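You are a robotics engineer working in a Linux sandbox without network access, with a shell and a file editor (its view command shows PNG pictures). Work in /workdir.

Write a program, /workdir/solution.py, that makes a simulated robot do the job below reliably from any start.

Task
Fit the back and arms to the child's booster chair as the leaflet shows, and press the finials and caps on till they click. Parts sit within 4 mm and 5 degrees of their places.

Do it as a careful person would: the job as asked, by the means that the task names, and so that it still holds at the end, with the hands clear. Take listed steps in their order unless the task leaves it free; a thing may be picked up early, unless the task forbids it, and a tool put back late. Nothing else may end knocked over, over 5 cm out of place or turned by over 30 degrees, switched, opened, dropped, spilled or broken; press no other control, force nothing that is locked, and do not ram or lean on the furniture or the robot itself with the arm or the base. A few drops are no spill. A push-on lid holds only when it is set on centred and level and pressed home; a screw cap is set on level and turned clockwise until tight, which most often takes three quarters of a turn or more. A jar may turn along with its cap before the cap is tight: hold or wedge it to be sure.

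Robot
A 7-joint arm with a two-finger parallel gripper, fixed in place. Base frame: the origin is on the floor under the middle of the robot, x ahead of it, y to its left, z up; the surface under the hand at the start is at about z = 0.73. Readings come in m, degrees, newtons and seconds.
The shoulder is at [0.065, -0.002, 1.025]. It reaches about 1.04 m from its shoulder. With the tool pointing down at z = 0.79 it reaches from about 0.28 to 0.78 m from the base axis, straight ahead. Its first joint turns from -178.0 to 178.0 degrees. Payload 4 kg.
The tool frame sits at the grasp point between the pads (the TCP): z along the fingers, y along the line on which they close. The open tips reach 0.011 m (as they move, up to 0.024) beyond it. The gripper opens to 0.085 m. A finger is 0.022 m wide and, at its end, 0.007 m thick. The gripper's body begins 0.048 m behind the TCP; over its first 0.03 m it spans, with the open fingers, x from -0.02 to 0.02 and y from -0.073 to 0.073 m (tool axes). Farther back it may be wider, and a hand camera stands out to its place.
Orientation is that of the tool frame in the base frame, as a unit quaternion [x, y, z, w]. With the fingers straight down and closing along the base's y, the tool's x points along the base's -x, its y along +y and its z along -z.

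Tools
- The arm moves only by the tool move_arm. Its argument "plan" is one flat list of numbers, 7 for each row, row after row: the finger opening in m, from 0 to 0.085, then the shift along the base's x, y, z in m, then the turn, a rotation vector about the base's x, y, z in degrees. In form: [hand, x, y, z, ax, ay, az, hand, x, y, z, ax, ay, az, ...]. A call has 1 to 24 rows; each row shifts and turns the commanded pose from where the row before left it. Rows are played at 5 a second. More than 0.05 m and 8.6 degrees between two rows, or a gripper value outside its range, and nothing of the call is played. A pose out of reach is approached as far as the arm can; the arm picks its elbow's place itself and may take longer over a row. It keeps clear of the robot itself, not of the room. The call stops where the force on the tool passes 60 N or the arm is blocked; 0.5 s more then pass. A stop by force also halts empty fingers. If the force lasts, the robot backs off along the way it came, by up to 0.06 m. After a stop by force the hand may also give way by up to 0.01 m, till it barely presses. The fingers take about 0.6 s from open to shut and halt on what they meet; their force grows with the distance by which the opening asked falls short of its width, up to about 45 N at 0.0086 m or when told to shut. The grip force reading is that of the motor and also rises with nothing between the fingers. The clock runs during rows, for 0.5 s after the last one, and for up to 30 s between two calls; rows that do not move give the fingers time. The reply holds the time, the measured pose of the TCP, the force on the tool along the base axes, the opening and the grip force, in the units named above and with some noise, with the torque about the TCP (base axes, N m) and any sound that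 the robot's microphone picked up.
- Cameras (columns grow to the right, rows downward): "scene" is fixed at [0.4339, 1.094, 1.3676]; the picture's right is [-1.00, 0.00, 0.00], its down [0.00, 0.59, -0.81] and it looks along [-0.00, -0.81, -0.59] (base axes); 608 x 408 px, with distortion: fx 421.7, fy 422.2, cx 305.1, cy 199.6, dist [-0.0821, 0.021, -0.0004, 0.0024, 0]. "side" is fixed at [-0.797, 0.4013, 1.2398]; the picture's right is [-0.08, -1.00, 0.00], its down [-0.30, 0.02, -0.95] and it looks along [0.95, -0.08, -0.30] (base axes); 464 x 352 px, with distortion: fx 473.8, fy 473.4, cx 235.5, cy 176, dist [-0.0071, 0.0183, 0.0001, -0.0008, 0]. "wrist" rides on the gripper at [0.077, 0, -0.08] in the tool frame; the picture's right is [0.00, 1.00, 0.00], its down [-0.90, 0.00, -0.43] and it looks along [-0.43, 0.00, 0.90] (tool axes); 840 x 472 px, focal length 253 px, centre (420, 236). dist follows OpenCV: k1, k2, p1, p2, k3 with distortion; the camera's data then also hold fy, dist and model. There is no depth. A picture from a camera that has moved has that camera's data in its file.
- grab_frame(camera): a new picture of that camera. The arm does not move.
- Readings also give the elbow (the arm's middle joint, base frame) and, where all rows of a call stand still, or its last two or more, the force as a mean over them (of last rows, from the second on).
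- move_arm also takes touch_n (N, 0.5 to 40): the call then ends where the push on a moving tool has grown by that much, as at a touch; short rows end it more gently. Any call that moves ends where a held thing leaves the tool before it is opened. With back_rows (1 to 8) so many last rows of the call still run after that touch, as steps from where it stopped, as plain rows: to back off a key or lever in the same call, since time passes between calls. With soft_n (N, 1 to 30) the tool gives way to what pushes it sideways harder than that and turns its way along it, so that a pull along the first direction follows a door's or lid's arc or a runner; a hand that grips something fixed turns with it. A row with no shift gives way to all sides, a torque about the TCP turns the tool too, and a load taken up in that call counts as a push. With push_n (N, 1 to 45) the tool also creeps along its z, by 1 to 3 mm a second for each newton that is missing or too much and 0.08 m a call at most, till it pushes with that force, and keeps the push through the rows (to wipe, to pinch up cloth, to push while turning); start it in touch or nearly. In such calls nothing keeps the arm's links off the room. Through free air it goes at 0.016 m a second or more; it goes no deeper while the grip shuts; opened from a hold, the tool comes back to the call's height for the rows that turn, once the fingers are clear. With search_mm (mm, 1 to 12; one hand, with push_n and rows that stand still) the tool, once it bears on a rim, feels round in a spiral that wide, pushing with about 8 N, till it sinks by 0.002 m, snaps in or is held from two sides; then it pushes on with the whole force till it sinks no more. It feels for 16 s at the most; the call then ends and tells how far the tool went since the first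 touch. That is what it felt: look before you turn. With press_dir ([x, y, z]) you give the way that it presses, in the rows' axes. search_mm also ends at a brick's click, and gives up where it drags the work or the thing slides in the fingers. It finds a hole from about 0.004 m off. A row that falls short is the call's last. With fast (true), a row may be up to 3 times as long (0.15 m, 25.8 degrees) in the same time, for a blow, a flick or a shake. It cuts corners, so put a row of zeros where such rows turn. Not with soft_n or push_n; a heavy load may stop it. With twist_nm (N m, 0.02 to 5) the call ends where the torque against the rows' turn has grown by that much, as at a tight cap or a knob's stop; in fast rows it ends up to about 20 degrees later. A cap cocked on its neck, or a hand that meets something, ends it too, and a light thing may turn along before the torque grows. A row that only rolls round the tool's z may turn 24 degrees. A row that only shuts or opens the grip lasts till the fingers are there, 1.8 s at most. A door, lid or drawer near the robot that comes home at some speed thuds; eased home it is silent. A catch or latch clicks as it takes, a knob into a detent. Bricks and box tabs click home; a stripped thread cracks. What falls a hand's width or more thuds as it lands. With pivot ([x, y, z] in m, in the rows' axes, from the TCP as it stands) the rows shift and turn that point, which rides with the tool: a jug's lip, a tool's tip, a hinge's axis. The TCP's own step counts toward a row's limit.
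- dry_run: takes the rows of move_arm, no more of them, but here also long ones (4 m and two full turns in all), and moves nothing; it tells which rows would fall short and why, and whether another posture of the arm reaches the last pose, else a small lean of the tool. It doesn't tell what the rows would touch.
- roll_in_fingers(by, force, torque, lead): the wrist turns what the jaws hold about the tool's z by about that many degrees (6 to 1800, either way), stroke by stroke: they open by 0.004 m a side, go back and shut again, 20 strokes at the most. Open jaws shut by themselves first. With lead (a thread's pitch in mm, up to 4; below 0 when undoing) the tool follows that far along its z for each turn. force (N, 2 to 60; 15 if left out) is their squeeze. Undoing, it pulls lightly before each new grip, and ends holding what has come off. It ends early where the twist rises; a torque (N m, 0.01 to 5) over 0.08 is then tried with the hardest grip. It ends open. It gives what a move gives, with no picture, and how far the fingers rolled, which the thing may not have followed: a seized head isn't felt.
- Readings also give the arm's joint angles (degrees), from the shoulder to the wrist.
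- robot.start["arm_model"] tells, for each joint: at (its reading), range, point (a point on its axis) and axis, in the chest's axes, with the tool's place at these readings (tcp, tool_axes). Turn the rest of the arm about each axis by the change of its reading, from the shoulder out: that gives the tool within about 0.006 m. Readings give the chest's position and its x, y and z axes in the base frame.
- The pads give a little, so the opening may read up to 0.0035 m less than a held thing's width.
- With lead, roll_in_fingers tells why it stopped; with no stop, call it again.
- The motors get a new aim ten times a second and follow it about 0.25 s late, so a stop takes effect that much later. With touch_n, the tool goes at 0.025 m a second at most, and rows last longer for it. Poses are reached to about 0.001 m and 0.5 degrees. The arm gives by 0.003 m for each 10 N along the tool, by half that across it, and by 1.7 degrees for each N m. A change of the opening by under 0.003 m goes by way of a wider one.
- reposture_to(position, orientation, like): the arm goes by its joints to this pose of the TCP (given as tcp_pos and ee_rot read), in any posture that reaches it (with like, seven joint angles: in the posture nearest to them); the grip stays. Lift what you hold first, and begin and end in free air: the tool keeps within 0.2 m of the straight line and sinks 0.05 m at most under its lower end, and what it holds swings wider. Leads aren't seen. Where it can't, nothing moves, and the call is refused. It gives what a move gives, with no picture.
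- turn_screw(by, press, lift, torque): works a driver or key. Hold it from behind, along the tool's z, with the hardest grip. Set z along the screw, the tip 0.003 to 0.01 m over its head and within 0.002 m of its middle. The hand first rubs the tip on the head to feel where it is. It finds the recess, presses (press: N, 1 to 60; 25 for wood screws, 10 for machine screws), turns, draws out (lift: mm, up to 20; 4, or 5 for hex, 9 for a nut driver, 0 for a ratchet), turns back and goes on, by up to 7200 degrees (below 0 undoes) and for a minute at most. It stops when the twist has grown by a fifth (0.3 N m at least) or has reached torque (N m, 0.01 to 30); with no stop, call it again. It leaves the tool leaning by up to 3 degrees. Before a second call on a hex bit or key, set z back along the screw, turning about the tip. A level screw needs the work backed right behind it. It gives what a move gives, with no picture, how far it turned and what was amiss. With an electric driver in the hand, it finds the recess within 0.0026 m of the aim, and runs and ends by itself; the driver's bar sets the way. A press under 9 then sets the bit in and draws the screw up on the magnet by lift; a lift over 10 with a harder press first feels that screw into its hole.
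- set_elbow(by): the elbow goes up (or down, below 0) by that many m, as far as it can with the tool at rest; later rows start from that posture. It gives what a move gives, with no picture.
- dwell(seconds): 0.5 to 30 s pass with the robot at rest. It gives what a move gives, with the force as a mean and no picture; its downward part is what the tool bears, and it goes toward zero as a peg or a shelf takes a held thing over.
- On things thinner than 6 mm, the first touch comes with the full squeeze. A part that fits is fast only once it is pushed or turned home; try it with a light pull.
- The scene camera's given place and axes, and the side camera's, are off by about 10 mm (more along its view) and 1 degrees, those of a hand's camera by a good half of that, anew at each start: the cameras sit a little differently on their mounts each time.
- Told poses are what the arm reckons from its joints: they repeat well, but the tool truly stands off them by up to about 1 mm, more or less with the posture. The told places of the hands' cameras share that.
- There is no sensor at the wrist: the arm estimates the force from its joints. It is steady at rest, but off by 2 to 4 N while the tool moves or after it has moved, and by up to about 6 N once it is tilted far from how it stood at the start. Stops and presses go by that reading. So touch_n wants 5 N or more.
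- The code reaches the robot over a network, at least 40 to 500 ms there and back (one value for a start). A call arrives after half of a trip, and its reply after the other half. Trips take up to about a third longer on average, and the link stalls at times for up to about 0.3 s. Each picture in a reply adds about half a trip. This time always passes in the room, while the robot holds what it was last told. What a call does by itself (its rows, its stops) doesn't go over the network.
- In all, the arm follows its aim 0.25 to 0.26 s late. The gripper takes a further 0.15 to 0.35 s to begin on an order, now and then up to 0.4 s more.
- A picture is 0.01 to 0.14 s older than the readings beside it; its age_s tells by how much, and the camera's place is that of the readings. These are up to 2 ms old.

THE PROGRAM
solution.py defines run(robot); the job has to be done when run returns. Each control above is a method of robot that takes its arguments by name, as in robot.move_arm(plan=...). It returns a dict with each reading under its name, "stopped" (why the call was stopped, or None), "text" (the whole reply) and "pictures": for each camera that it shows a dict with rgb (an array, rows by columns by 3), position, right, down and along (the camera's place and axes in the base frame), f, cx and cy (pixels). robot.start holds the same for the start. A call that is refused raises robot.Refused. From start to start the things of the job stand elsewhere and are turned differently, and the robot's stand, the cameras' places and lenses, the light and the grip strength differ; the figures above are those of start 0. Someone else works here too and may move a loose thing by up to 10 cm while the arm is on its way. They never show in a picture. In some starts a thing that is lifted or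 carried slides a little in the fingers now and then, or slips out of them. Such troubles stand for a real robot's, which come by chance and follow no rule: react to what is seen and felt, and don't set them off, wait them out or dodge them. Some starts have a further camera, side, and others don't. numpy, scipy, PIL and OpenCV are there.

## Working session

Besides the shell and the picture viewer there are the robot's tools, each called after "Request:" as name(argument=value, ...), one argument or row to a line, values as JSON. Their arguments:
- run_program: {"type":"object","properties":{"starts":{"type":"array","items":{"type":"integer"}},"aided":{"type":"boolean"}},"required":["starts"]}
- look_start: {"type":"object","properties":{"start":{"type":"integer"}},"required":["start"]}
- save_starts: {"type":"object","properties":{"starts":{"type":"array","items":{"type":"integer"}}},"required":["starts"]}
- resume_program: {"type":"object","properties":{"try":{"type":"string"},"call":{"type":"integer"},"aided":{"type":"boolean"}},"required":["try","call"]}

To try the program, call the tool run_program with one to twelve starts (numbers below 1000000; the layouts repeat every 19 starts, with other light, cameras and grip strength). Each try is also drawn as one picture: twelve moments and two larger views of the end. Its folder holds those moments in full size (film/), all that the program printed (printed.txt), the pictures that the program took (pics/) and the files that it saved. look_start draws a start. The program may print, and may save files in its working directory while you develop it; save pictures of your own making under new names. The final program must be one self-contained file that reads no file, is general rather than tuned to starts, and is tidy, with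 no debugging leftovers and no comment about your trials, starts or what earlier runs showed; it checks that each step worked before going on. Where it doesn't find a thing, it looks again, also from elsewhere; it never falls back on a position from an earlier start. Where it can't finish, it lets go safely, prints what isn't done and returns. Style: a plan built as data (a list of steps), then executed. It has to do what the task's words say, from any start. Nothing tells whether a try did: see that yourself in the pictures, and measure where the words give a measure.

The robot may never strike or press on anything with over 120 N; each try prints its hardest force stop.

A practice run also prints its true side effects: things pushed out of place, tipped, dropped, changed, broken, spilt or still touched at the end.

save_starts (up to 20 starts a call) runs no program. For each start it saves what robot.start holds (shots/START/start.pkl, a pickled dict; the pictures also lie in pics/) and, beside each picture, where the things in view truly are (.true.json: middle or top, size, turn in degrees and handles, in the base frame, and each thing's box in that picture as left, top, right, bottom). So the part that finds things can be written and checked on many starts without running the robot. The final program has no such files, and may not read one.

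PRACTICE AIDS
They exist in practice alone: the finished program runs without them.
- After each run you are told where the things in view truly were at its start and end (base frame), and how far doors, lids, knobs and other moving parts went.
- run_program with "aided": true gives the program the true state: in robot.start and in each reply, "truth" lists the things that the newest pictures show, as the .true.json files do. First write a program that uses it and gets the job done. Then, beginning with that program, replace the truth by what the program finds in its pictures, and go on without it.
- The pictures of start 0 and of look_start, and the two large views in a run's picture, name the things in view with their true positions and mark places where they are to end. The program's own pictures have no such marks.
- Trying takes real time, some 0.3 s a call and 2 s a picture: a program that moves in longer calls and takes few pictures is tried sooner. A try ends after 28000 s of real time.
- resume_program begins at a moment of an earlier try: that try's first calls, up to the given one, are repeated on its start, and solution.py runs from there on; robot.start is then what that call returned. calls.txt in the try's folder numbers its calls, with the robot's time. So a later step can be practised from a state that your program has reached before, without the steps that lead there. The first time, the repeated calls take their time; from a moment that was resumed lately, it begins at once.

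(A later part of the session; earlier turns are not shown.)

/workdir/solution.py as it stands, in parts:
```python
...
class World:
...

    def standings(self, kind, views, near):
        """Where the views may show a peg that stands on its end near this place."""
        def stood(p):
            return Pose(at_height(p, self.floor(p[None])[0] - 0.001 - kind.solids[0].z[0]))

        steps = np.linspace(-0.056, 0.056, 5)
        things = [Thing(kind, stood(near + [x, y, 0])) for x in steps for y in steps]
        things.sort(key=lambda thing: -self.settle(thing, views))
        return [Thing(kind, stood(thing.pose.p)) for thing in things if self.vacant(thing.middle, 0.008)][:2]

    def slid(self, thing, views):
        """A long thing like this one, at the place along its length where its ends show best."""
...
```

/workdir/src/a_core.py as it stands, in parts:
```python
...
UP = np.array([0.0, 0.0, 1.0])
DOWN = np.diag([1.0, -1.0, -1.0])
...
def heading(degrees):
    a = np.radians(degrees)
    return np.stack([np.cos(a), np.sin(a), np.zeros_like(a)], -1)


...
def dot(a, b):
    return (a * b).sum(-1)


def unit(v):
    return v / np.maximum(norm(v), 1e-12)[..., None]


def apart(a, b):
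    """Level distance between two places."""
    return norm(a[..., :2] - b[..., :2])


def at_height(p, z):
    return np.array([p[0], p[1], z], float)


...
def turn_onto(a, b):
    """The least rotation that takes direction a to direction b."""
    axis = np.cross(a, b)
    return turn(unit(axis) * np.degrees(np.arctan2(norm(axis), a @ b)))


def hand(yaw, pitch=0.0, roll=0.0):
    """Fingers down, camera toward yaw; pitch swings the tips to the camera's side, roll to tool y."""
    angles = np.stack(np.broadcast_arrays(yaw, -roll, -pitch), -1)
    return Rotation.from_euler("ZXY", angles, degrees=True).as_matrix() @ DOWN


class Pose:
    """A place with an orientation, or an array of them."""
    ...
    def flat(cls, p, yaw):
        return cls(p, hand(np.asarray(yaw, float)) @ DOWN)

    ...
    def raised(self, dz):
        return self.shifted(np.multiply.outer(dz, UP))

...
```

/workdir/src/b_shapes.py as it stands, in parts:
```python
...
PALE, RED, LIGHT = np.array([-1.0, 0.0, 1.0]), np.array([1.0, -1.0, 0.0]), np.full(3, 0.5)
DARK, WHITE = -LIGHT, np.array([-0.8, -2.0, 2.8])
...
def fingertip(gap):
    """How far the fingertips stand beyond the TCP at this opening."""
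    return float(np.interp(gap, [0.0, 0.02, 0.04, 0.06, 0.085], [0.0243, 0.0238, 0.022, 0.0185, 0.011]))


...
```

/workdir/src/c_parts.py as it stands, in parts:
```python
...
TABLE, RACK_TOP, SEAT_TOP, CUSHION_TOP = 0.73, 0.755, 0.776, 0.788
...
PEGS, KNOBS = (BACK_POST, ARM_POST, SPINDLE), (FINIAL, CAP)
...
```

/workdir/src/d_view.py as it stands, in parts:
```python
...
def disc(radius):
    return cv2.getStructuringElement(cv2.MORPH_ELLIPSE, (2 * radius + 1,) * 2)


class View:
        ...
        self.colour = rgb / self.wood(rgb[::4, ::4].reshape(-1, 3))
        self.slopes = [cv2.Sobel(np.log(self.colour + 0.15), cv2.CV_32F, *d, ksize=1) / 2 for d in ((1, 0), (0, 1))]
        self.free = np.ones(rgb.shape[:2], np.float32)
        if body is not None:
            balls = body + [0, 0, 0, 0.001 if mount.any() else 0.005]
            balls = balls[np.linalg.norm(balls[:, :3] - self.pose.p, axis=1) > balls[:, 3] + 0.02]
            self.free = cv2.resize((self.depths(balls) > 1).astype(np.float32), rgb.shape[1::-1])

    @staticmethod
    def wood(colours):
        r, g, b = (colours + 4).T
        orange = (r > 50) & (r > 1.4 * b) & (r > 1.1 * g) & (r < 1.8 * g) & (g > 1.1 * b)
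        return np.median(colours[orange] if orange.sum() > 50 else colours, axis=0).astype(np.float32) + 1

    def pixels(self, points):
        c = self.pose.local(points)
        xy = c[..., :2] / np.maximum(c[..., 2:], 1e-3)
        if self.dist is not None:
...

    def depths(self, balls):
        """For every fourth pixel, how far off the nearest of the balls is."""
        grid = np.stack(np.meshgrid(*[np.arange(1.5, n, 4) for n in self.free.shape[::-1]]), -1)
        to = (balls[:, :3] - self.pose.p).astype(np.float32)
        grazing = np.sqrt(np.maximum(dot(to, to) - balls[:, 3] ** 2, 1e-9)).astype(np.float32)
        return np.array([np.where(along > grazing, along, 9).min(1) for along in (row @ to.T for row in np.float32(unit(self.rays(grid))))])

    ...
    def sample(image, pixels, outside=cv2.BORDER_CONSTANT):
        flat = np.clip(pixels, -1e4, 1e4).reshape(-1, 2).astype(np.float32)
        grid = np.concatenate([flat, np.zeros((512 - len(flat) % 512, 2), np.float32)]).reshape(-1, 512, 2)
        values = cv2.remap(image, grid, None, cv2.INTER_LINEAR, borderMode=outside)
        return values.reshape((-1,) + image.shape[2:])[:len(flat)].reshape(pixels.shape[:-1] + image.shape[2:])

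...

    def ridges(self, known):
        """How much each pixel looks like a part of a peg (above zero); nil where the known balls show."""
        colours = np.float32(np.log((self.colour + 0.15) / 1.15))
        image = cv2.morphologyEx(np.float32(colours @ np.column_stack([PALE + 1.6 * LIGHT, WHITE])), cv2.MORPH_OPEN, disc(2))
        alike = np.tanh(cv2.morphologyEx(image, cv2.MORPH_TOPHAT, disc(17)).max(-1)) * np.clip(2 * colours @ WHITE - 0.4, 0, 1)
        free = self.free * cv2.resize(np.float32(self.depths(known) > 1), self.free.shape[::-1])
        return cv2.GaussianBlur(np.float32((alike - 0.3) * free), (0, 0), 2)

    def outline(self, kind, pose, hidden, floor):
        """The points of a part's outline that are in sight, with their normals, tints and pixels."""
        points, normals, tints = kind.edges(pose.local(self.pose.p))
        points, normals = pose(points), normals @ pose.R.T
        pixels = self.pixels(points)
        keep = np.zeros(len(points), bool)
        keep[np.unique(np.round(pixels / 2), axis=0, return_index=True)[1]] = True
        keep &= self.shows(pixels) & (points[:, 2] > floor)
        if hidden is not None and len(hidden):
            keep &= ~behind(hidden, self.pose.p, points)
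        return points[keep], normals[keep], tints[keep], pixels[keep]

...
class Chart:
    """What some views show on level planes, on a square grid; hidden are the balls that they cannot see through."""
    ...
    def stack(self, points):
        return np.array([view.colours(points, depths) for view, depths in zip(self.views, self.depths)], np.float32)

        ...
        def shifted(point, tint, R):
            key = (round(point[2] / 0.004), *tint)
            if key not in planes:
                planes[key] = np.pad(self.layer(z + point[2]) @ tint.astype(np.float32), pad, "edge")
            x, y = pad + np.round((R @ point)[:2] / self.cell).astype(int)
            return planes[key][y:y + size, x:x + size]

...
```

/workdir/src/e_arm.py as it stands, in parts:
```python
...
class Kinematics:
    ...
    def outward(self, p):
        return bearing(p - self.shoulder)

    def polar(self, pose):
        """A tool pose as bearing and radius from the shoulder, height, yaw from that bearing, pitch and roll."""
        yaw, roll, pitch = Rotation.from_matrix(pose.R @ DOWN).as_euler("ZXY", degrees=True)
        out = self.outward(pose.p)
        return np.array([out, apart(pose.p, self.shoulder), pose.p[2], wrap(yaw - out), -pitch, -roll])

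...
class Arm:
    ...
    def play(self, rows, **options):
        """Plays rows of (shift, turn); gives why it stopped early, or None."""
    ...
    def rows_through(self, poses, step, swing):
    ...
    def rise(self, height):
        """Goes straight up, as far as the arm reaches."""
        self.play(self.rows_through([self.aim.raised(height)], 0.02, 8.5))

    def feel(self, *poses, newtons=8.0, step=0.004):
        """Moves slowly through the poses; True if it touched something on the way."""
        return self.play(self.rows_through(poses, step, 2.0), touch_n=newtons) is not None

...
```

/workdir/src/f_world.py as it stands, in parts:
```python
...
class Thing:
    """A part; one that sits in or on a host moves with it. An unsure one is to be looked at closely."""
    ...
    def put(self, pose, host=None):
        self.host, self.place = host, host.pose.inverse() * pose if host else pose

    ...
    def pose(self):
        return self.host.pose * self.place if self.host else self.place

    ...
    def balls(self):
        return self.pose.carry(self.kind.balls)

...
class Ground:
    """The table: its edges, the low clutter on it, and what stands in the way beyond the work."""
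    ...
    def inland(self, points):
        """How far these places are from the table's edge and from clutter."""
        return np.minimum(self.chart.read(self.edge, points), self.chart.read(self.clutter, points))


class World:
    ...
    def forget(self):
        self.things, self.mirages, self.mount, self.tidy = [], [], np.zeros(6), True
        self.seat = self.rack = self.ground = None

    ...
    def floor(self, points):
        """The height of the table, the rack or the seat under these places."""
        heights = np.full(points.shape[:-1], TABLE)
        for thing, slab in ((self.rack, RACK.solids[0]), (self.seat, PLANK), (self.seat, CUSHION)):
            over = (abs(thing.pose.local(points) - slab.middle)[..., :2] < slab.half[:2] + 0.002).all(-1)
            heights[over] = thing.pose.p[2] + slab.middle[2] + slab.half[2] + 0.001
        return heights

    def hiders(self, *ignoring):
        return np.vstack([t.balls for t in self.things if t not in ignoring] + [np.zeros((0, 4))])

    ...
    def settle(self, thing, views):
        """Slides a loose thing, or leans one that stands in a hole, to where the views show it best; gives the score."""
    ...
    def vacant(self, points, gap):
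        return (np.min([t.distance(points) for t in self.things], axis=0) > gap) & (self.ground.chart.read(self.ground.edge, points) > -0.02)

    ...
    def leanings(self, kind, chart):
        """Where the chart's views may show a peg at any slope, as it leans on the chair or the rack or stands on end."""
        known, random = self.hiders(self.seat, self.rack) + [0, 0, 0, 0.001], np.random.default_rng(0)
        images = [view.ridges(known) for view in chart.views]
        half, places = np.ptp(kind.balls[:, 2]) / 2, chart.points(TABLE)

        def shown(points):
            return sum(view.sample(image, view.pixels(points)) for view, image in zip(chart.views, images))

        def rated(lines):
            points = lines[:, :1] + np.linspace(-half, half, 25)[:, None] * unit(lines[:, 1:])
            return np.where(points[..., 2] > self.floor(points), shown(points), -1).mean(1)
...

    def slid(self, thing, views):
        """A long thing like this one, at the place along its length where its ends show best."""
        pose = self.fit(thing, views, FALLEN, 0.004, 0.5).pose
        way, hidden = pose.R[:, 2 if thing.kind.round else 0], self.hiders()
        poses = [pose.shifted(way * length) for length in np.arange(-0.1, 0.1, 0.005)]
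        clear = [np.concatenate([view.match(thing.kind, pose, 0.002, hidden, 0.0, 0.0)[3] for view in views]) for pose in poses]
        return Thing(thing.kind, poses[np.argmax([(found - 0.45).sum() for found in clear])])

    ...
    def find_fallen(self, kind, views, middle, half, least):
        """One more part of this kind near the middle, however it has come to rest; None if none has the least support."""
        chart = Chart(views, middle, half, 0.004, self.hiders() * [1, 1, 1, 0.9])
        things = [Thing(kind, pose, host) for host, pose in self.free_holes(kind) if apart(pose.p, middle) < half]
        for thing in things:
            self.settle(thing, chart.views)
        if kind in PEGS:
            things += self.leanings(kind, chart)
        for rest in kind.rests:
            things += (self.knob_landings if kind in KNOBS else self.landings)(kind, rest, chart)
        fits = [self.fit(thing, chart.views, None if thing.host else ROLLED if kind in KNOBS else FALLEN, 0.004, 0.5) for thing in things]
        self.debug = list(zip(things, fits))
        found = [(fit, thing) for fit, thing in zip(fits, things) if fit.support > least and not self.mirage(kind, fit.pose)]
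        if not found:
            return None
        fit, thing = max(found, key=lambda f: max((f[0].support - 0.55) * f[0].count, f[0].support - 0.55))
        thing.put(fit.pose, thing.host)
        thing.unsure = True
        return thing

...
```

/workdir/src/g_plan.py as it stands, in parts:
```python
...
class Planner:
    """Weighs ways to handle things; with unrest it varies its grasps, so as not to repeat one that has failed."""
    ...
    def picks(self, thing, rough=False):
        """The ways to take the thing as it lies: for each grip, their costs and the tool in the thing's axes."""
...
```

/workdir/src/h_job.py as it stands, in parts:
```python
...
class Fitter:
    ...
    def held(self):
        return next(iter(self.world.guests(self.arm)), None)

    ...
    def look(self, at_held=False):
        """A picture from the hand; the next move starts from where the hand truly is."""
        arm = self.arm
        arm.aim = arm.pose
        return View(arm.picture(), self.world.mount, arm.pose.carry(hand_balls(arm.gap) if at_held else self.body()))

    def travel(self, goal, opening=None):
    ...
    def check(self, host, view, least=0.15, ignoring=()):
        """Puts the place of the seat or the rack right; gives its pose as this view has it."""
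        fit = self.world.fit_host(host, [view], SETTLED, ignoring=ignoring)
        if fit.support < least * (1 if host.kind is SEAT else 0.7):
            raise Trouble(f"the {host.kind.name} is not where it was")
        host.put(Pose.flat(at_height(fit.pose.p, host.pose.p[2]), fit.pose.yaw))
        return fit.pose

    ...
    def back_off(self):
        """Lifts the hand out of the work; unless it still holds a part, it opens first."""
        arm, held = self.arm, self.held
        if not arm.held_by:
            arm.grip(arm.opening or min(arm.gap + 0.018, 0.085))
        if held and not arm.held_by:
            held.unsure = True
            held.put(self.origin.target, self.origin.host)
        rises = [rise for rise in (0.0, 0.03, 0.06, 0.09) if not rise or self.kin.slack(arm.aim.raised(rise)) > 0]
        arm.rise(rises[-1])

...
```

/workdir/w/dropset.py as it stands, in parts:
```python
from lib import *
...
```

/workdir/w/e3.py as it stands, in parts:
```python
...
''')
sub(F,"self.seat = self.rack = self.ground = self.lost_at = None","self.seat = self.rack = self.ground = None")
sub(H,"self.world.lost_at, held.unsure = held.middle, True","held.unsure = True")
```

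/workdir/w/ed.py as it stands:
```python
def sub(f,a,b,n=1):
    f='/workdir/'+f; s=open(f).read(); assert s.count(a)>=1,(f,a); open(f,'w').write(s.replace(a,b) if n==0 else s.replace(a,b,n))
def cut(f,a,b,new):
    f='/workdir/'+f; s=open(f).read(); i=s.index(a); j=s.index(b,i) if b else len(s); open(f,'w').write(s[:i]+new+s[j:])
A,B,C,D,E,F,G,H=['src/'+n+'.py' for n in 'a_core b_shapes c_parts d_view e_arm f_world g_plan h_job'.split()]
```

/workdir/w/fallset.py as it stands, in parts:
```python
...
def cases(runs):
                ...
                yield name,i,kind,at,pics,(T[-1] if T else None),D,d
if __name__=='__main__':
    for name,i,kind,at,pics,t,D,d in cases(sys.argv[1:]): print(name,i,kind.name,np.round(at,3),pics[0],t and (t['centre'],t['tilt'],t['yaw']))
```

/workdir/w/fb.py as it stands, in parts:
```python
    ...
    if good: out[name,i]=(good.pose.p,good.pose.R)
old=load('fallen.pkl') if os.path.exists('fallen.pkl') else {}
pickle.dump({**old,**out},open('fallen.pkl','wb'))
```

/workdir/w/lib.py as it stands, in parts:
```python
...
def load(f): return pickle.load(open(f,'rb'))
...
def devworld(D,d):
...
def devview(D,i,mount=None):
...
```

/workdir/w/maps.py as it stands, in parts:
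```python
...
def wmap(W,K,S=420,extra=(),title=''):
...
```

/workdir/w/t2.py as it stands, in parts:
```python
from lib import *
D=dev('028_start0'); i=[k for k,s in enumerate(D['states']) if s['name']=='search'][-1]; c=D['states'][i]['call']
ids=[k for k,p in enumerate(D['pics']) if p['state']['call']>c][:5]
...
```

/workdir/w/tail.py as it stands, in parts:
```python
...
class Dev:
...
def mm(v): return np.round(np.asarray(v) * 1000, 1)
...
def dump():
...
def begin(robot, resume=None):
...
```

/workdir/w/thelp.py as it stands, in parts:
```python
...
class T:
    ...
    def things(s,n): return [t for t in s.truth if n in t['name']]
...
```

```bash
cd /workdir/w; cat > vf.py <<'E'
from fallset import *
ims=[]
for name,i,kind,at,pics,t,D,d in cases(['028','029']):
    if (name,i) not in (('028_start0',16),('029_start10',96)): continue
    W=devworld(D,d); W.things.remove(W.held); views=[devview(D,j)[0] for j in pics]; chart=Chart(views,W.seat.pose.p,0.52,0.004)
    W.slid=lambda th,v:th; T=W.leanings(kind,chart); R=[v.ridges(W.hiders(W.seat,W.rack)+[0,0,0,.001]) for v in views]
    tl=np.array(t['centre'])+np.outer(np.linspace(-.09,.09,25),UP); print('true',[round(float(v.sample(r,v.pixels(tl)).mean()),2) for v,r in zip(views,R)])
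    row=[np.repeat(np.uint8(255*(r+.3).clip(0,1))[...,None],3,2) for r in R]
    for th in T[::2]:
        print(np.round(th.middle,3),round(th.pose.lean),[round(float(v.sample(r,v.pixels(th.balls[:,:3])).mean()),2) for v,r in zip(views,R)])
        for v,m in zip(views,row): p=v.pixels(th.balls[[0,-1],:3]).astype(int); cv2.line(m,tuple(p[0].tolist()),tuple(p[1].tolist()),(0,0,255),2)
    ims.append(np.hstack([cv2.resize(m,None,fx=.6,fy=.6,interpolation=cv2.INTER_AREA) for m in (row[0],row[2],row[4])]))
cv2.imwrite('a.png',np.vstack(ims))
E
python3 vf.py
```

```text
true [-0.06, -0.11, -0.03, 0.21, -0.18]
[0.538 0.535 0.817] 34 [0.35, 0.45, 0.16, 0.05, 0.47]
[0.668 0.41  0.803] 47 [0.0, 0.28, 0.57, 0.49, -0.17]
[0.59  0.513 0.747] 89 [0.12, 0.2, 0.21, 0.18, 0.09]
[0.632 0.434 0.815] 142 [0.0, 0.14, 0.48, 0.52, -0.13]
true [0.0, 0.06, -0.1, -0.03, 0.04]
[0.593 0.597 0.811] 30 [0.0, 0.17, -0.02, 0.0, 0.35]
[0.341 0.186 0.924] 129 [-0.0, 0.0, 0.0, 0.59, -0.24]
[0.328 0.17  0.813] 21 [-0.0, 0.05, 0.0, 0.18, 0.15]
[0.42  0.705 0.932] 125 [0.0, 0.59, -0.15, 0.0, 0.31]
```

View /workdir/w/a.png

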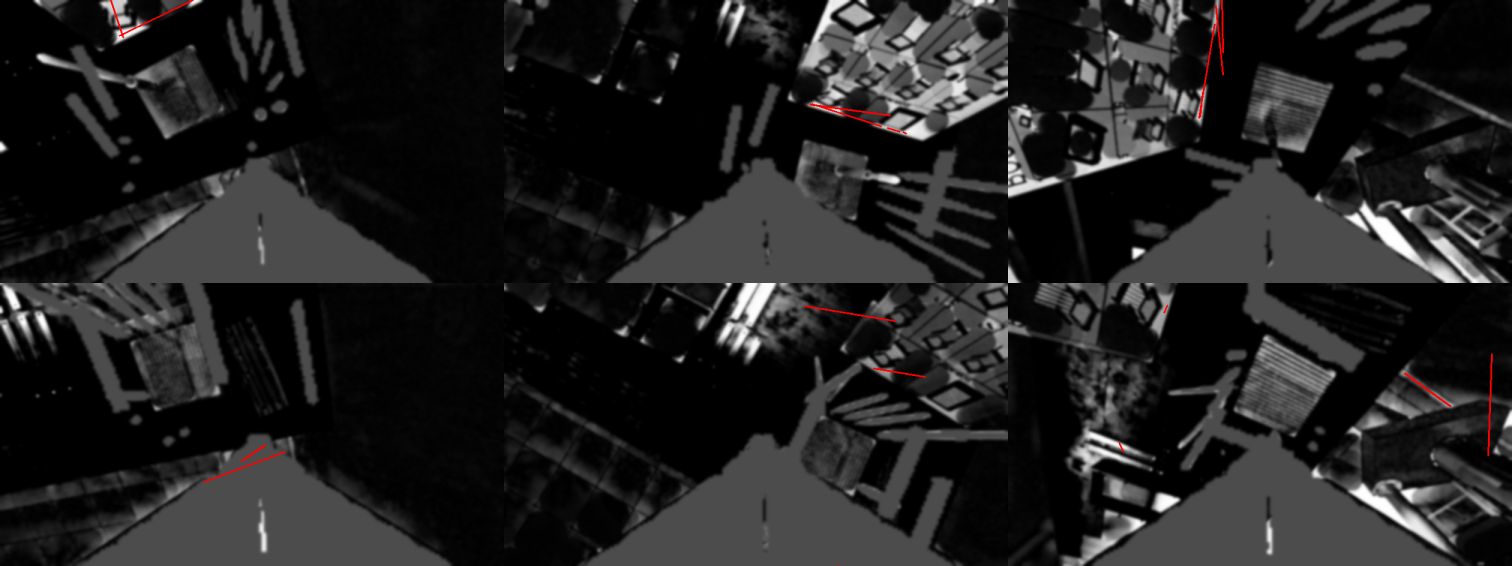

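```bash
cd /workdir/w; cat > e5.py <<'E'
from ed import *
cut(D,"    def depths(self","    @staticmethod\n    def sample",'''    def coarse_rays(self):
        """The directions of every fourth pixel."""
        return np.float32(unit(self.rays(np.stack(np.meshgrid(*[np.arange(1.5, n, 4) for n in self.free.shape[::-1]]), -1))))

    def depths(self, balls):
        """For every fourth pixel, how far off the nearest of the balls is."""
        to = (balls[:, :3] - self.pose.p).astype(np.float32)
        grazing = np.sqrt(np.maximum(dot(to, to) - balls[:, 3] ** 2, 1e-9)).astype(np.float32)
        return np.array([np.where(along > grazing, along, 9).min(1) for along in (row @ to.T for row in self.coarse_rays())])

''')
cut(D,"    def ridges(self","    def outline(self",'''    def ridges(self, known, ground):
        """How much each pixel looks like a part of a peg (above zero); nil on the known balls and off the bare table."""
        colours, rays = np.float32(np.log((self.colour + 0.15) / 1.15)), self.coarse_rays()
        image = cv2.morphologyEx(np.float32(colours @ np.column_stack([PALE + 1.6 * LIGHT, WHITE])), cv2.MORPH_OPEN, disc(2))
        alike = np.tanh(cv2.morphologyEx(image, cv2.MORPH_TOPHAT, disc(17)).max(-1)) * np.clip(2 * colours @ WHITE - 0.4, 0, 1)
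        bare = ground.inland(self.pose.p + rays * (TABLE - self.pose.p[2]) / np.minimum(rays[..., 2:], -0.1)) > 0.005
        free = self.free * cv2.resize(np.float32(bare & (self.depths(known) > 1)), self.free.shape[::-1])
        return cv2.GaussianBlur(np.float32((alike - 0.3) * free), (0, 0), 2)

''')
sub(F,"view.ridges(known)","view.ridges(known, self.ground)")
E
python3 e5.py; python3 fb.py pegs 028 > a.txt & python3 fb.py pegs 029 031; wait; cat a.txt
```

```text
029_start10 80 spindle t 92 13s OK  0.97/258 e3 l93 | false 0.61/425 e324 l86
029_start10 96 spindle t 11 13s OK  0.81/469 e3 l12 | false 0.57/450 e343 l89
029_start13 69 spindle t 92 17s OK  0.87/355 e3 l92 | false 0.54/338 e437 l81
029_start5 36 arm post t 93 17s OK  0.93/472 e1 l93 | false 0.35/113 e84 l23
029_start6 33 arm post t 90 16s OK  0.87/333 e3 l90 | false 0.30/148 e38 l149
029_start7 37 arm post t 55 16s OK  0.89/285 e1 l56 | false 0.54/198 e439 l88
029_start7 65 spindle t 92 15s OK  0.97/499 e2 l92 | false 0.47/294 e489 l84
029_start7 87 spindle t 92 15s OK  0.93/586 e1 l92 | false 0.81/538 e36 l91
029_start9 27 arm post t 74 15s OK  0.92/438 e1 l74 | false 0.32/114 e72 l38
031_start147 62 spindle t 61 15s OK  0.78/676 e2 l60 | false 0.64/435 e408 l90
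028_start0 16 back post t 0 17s BAD None | false 0.45/560 e396 l92
028_start1 63 spindle t 2 15s OK  0.79/388 e2 l2 | false 0.62/386 e576 l89
028_start1 71 spindle t 0 16s OK  0.88/372 e1 l0 | false 0.76/317 e33 l178
028_start2 14 back post t 0 19s OK  0.81/575 e1 l0 | false 0.41/575 e551 l89
028_start2 85 spindle t 92 16s BAD None | false 0.51/292 e664 l90
028_start3 16 back post t 90 19s OK  0.98/511 e1 l90 | false 0.34/208 e39 l31
028_start4 21 back post t 90 19s OK  0.89/676 e0 l90 | false 0.44/610 e30 l88
028_start4 41 arm post t 90 15s OK  0.81/317 e1 l90 | false 0.45/198 e46 l174
028_start8 5 back post t 0 19s OK  0.92/379 e3 l0 | false 0.49/626 e551 l90
028_start8 24 arm post t 0 17s OK  0.85/260 e2 l0 | false 0.48/345 e518 l91
```

```bash
cd /workdir/w; cat > e6.py <<'E'
from ed import *
sub(F,'    def slid(self','''    def standings(self, kind, views, near):
        """Where the views may show a peg that stands on its end near this place."""
        def stood(p):
            return Pose(at_height(p, self.floor(p[None])[0] - 0.001 - kind.solids[0].z[0]))

        steps = np.linspace(-0.056, 0.056, 5)
        things = [Thing(kind, stood(near + [x, y, 0])) for x in steps for y in steps]
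        things.sort(key=lambda thing: -self.settle(thing, views))
        return [Thing(kind, stood(thing.pose.p)) for thing in things if self.vacant(thing.middle, 0.008)][:2]

    def slid(self''')
sub(F,'''            things += self.leanings(kind, chart)
''','''            things += self.leanings(kind, chart)
        if kind in PEGS and self.lost_at is not None and apart(self.lost_at, middle) < half:
            things += self.standings(kind, views, self.lost_at)
''')
sub(F,"as it leans on the chair or the rack or stands on end.","as it leans on the chair or the rack.")
sub(F,"self.seat = self.rack = self.ground = None","self.seat = self.rack = self.ground = self.lost_at = None")
sub(H,"            held.unsure = True\n","            self.world.lost_at, held.unsure = held.middle, True\n")
E
python3 e6.py; cat > stuck.py <<'E'
from fallset import *
from maps import wmap
def worlds(runs):
    FP=load('fallen.pkl')
    for name,i,kind,at,pics,t,D,d in cases(runs):
        if (name,i)==('028_start2',85): c=np.array(t['centre']); R=turn_onto(UP,heading(-40+90.)); pose=None
        if (name,i) not in FP: continue
        W=devworld(D,d); W.things.remove(W.held); pose=Pose(*FP[name,i]); th=Thing(kind,pose)
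        if pose.lean<8: continue
        W.things.append(th); W.ground=Ground([devview(D,j,W.mount)[0] for j in range(6)],devworld(D,next(s for s in D['states'] if s['step']>0)).things,W.kin.shoulder)
        W.fitted_before=d['step']-3
        yield name,i,W,th
if __name__=='__main__':
  ims=[]; keep=[]
  for name,i,W,t in worlds(sys.argv[1:]):
    P=Planner(W,W.kin); ims.append(wmap(W,W.kin,S=400,title=f'{name[:3]}_{name[9:]} {i}',extra=[t]))
    f=lambda: [(t.kind.grips.index(g),round(float(c.min()),1)) for g,c,*_ in P.picks(t,True)]
    a=f(); T=W.things; W.things=[u for u in T if u is t or u.fitted or not u.kind.grips]; b=f(); W.things=T
    print(name,i,t.kind.name,W.kin.polar(Pose(t.middle,DOWN))[:3].round(3),'lean',round(t.pose.lean),'now',a,'no spare',b,flush=True)
    G=W.ground; keep.append((f'{name[:3]}_{name[9:]}_{i}',dict(K=W.kin.__dict__,ground=(G.wall,G.edge,G.clutter,G.chart.corner,G.beyond),things=[(u.kind.name,u.pose.p,u.pose.R,u.host and W.things.index(u.host),u.fitted) for u in W.things])))
  pickle.dump(dict(keep),open('stuck.pkl','wb'))
  while len(ims)%4: ims.append(0*ims[0])
  cv2.imwrite('a.png',np.vstack([np.hstack(ims[k:k+4]) for k in range(0,len(ims),4)]))
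E
python3 stuck.py 028 029 031
```

```text
028_start3 16 back post [47.258  0.817  0.743] lean 90 now [(1, 7.9), (3, 7.6)] no spare [(1, 7.9), (3, 7.6)]
028_start4 21 back post [54.838  0.637  0.742] lean 90 now [(1, 6.1), (3, 2.1)] no spare [(1, 6.1), (3, 2.1)]
028_start4 41 arm post [77.934  0.495  0.742] lean 90 now [(0, 5.3), (1, 1.6), (2, 1.6)] no spare [(0, 5.3), (1, 1.6), (2, 1.6)]
029_start10 80 spindle [58.65   0.738  0.74 ] lean 93 now [] no spare []
029_start10 96 spindle [59.326  0.683  0.862] lean 12 now [(0, 6.8)] no spare [(0, 6.8)]
029_start13 69 spindle [58.805  0.543  0.737] lean 92 now [(3, 1.7)] no spare [(3, 1.7)]
029_start5 36 arm post [40.576  0.594  0.767] lean 93 now [] no spare [(1, 2.4), (2, 1.7)]
029_start6 33 arm post [47.687  0.84   0.743] lean 90 now [] no spare []
029_start7 37 arm post [-6.328  0.501  0.769] lean 56 now [(0, 0.7), (1, 2.2), (2, 8.9)] no spare [(0, 0.7), (1, 2.2), (2, 8.9)]
029_start7 65 spindle [5.805 0.78  0.739] lean 92 now [(2, 4.3)] no spare [(2, 4.3)]
029_start7 87 spindle [9.902 0.762 0.737] lean 92 now [] no spare []
029_start9 27 arm post [33.636  0.593  0.779] lean 74 now [(1, 14.1)] no spare [(1, 1.9), (2, 1.9)]
031_start147 62 spindle [53.074  0.581  0.836] lean 60 now [(1, 6.6), (2, 3.1), (3, 2.4)] no spare [(1, 6.6), (2, 3.1), (3, 2.4)]
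```

View /workdir/w/a.png

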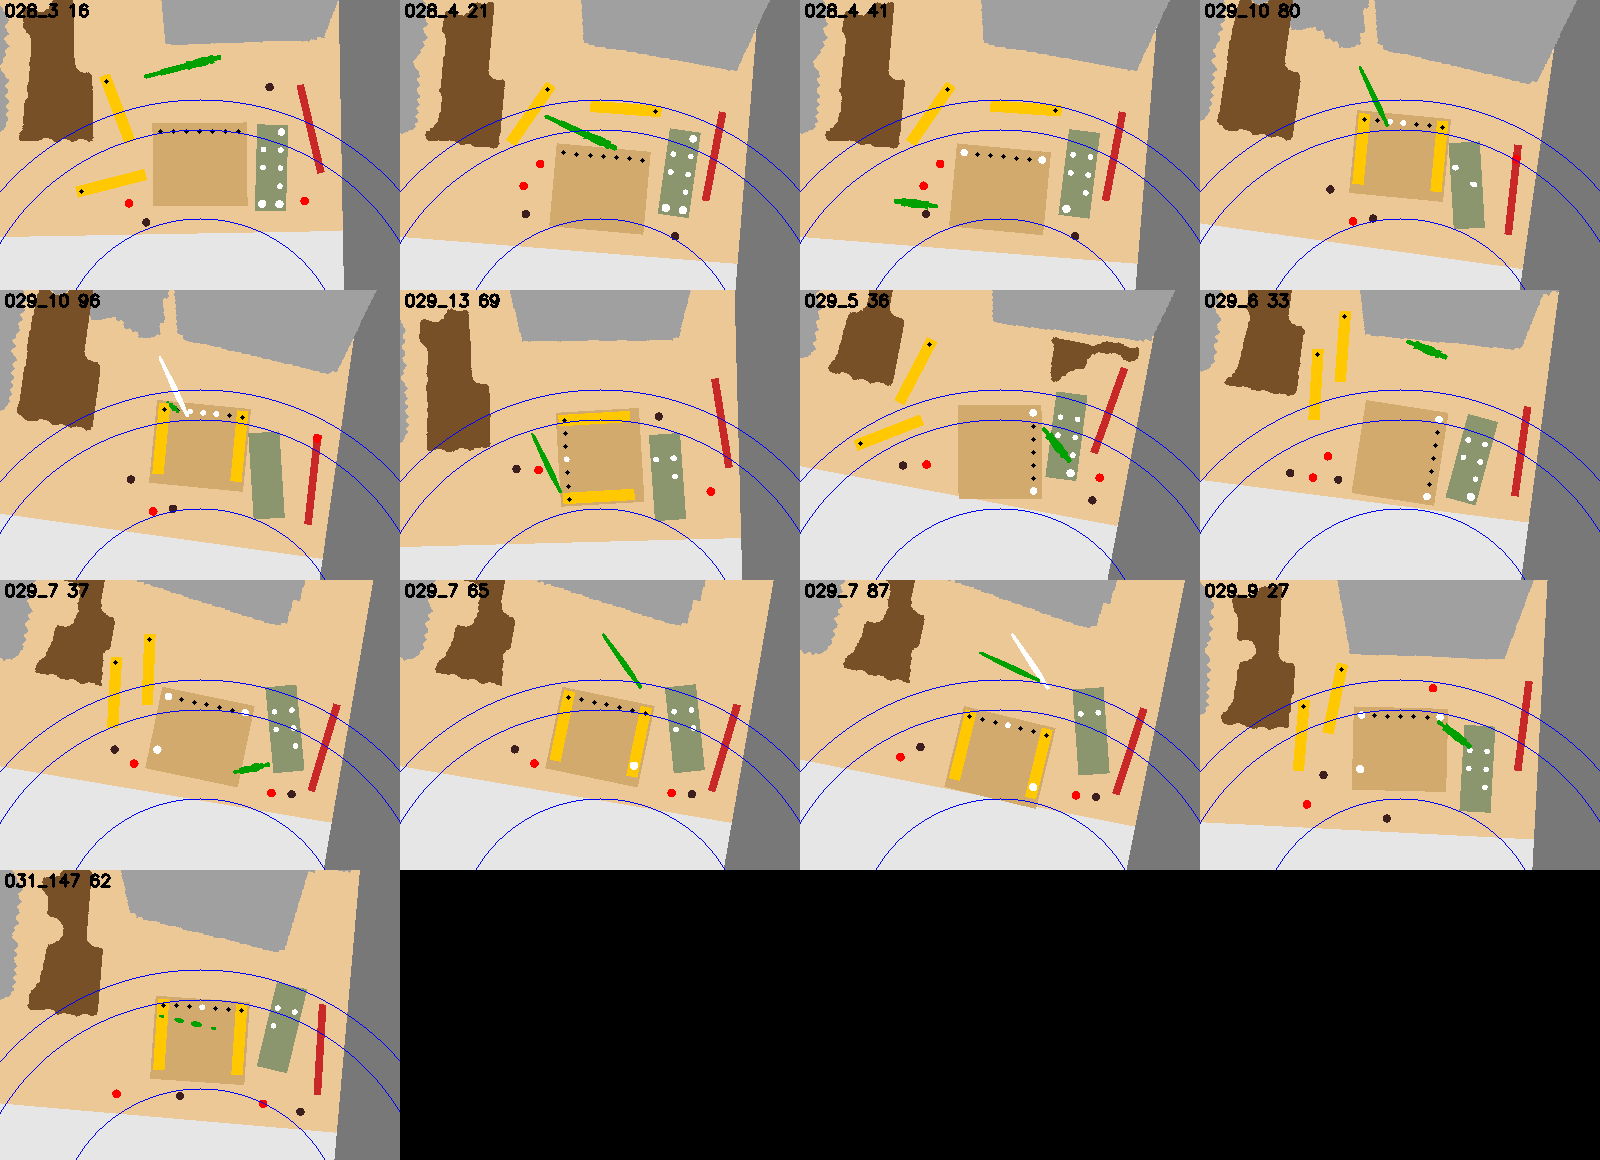

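```bash
cd /workdir; grep -E "== fit.*spindle" runs/031_start135/dev.txt | head -3; cat > w/x.py <<'E'
def run(robot):
    job = begin(robot, ("031_start135", STATE)); arm, world = job.arm, job.world
    def seat(r):
        v = job.look(); T = Dev.pics[-1]['truth']; return [(t['centre'], t['yaw']) for t in T if 'seat' in t['name']]
    try:
        for opening, newtons, way in ((0.0, 10, (-1, 0, 0)), (0.0, 20, (1, 0, 0)), (0.05, 15, (0, -1, 0)), (0.05, 25, (0, 1, 0))):
            s = world.seat.pose; top = s([0, -0.02, 0.012]); R = hand(job.kin.outward(top) + 0.0, 0)
            tool = Pose(top - fingertip(opening) * R[:, 2], R)
            job.travel(tool.raised(0.02), opening); a = seat(0)
            arm.feel(tool.raised(-0.01), newtons=6.0); z = arm.pose.p[2] - tool.p[2]
            shift = s.R @ way * (0.03 if way[0] < 0 or way[1] < 0 else 0.03); p0 = arm.pose.p
            arm.play([np.zeros(6)] * 3 + arm.rows_through([arm.aim.shifted(shift)], 0.005, 2), push_n=newtons); F = arm.force; moved = arm.pose.p - p0
            arm.aim = arm.pose; arm.rise(0.03); b = seat(0)
            print(opening, newtons, 'z', mm(z), 'hand', mm(moved), 'F', F, a, b, mm(np.subtract(b[0][0], a[0][0])))
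            job.check(world.seat, job.look()) if 0 else world.seat.put(Pose.flat(s.p + np.subtract(b[0][0], a[0][0]), s.yaw + b[0][1] - a[0][1]))
    finally: dump()
E

```

```text
[135 226.6] == fit (state 45) spindle 
[151 251.6] == fit (state 52) spindle 
[167 275.3] == fit (state 59) spindle 
```

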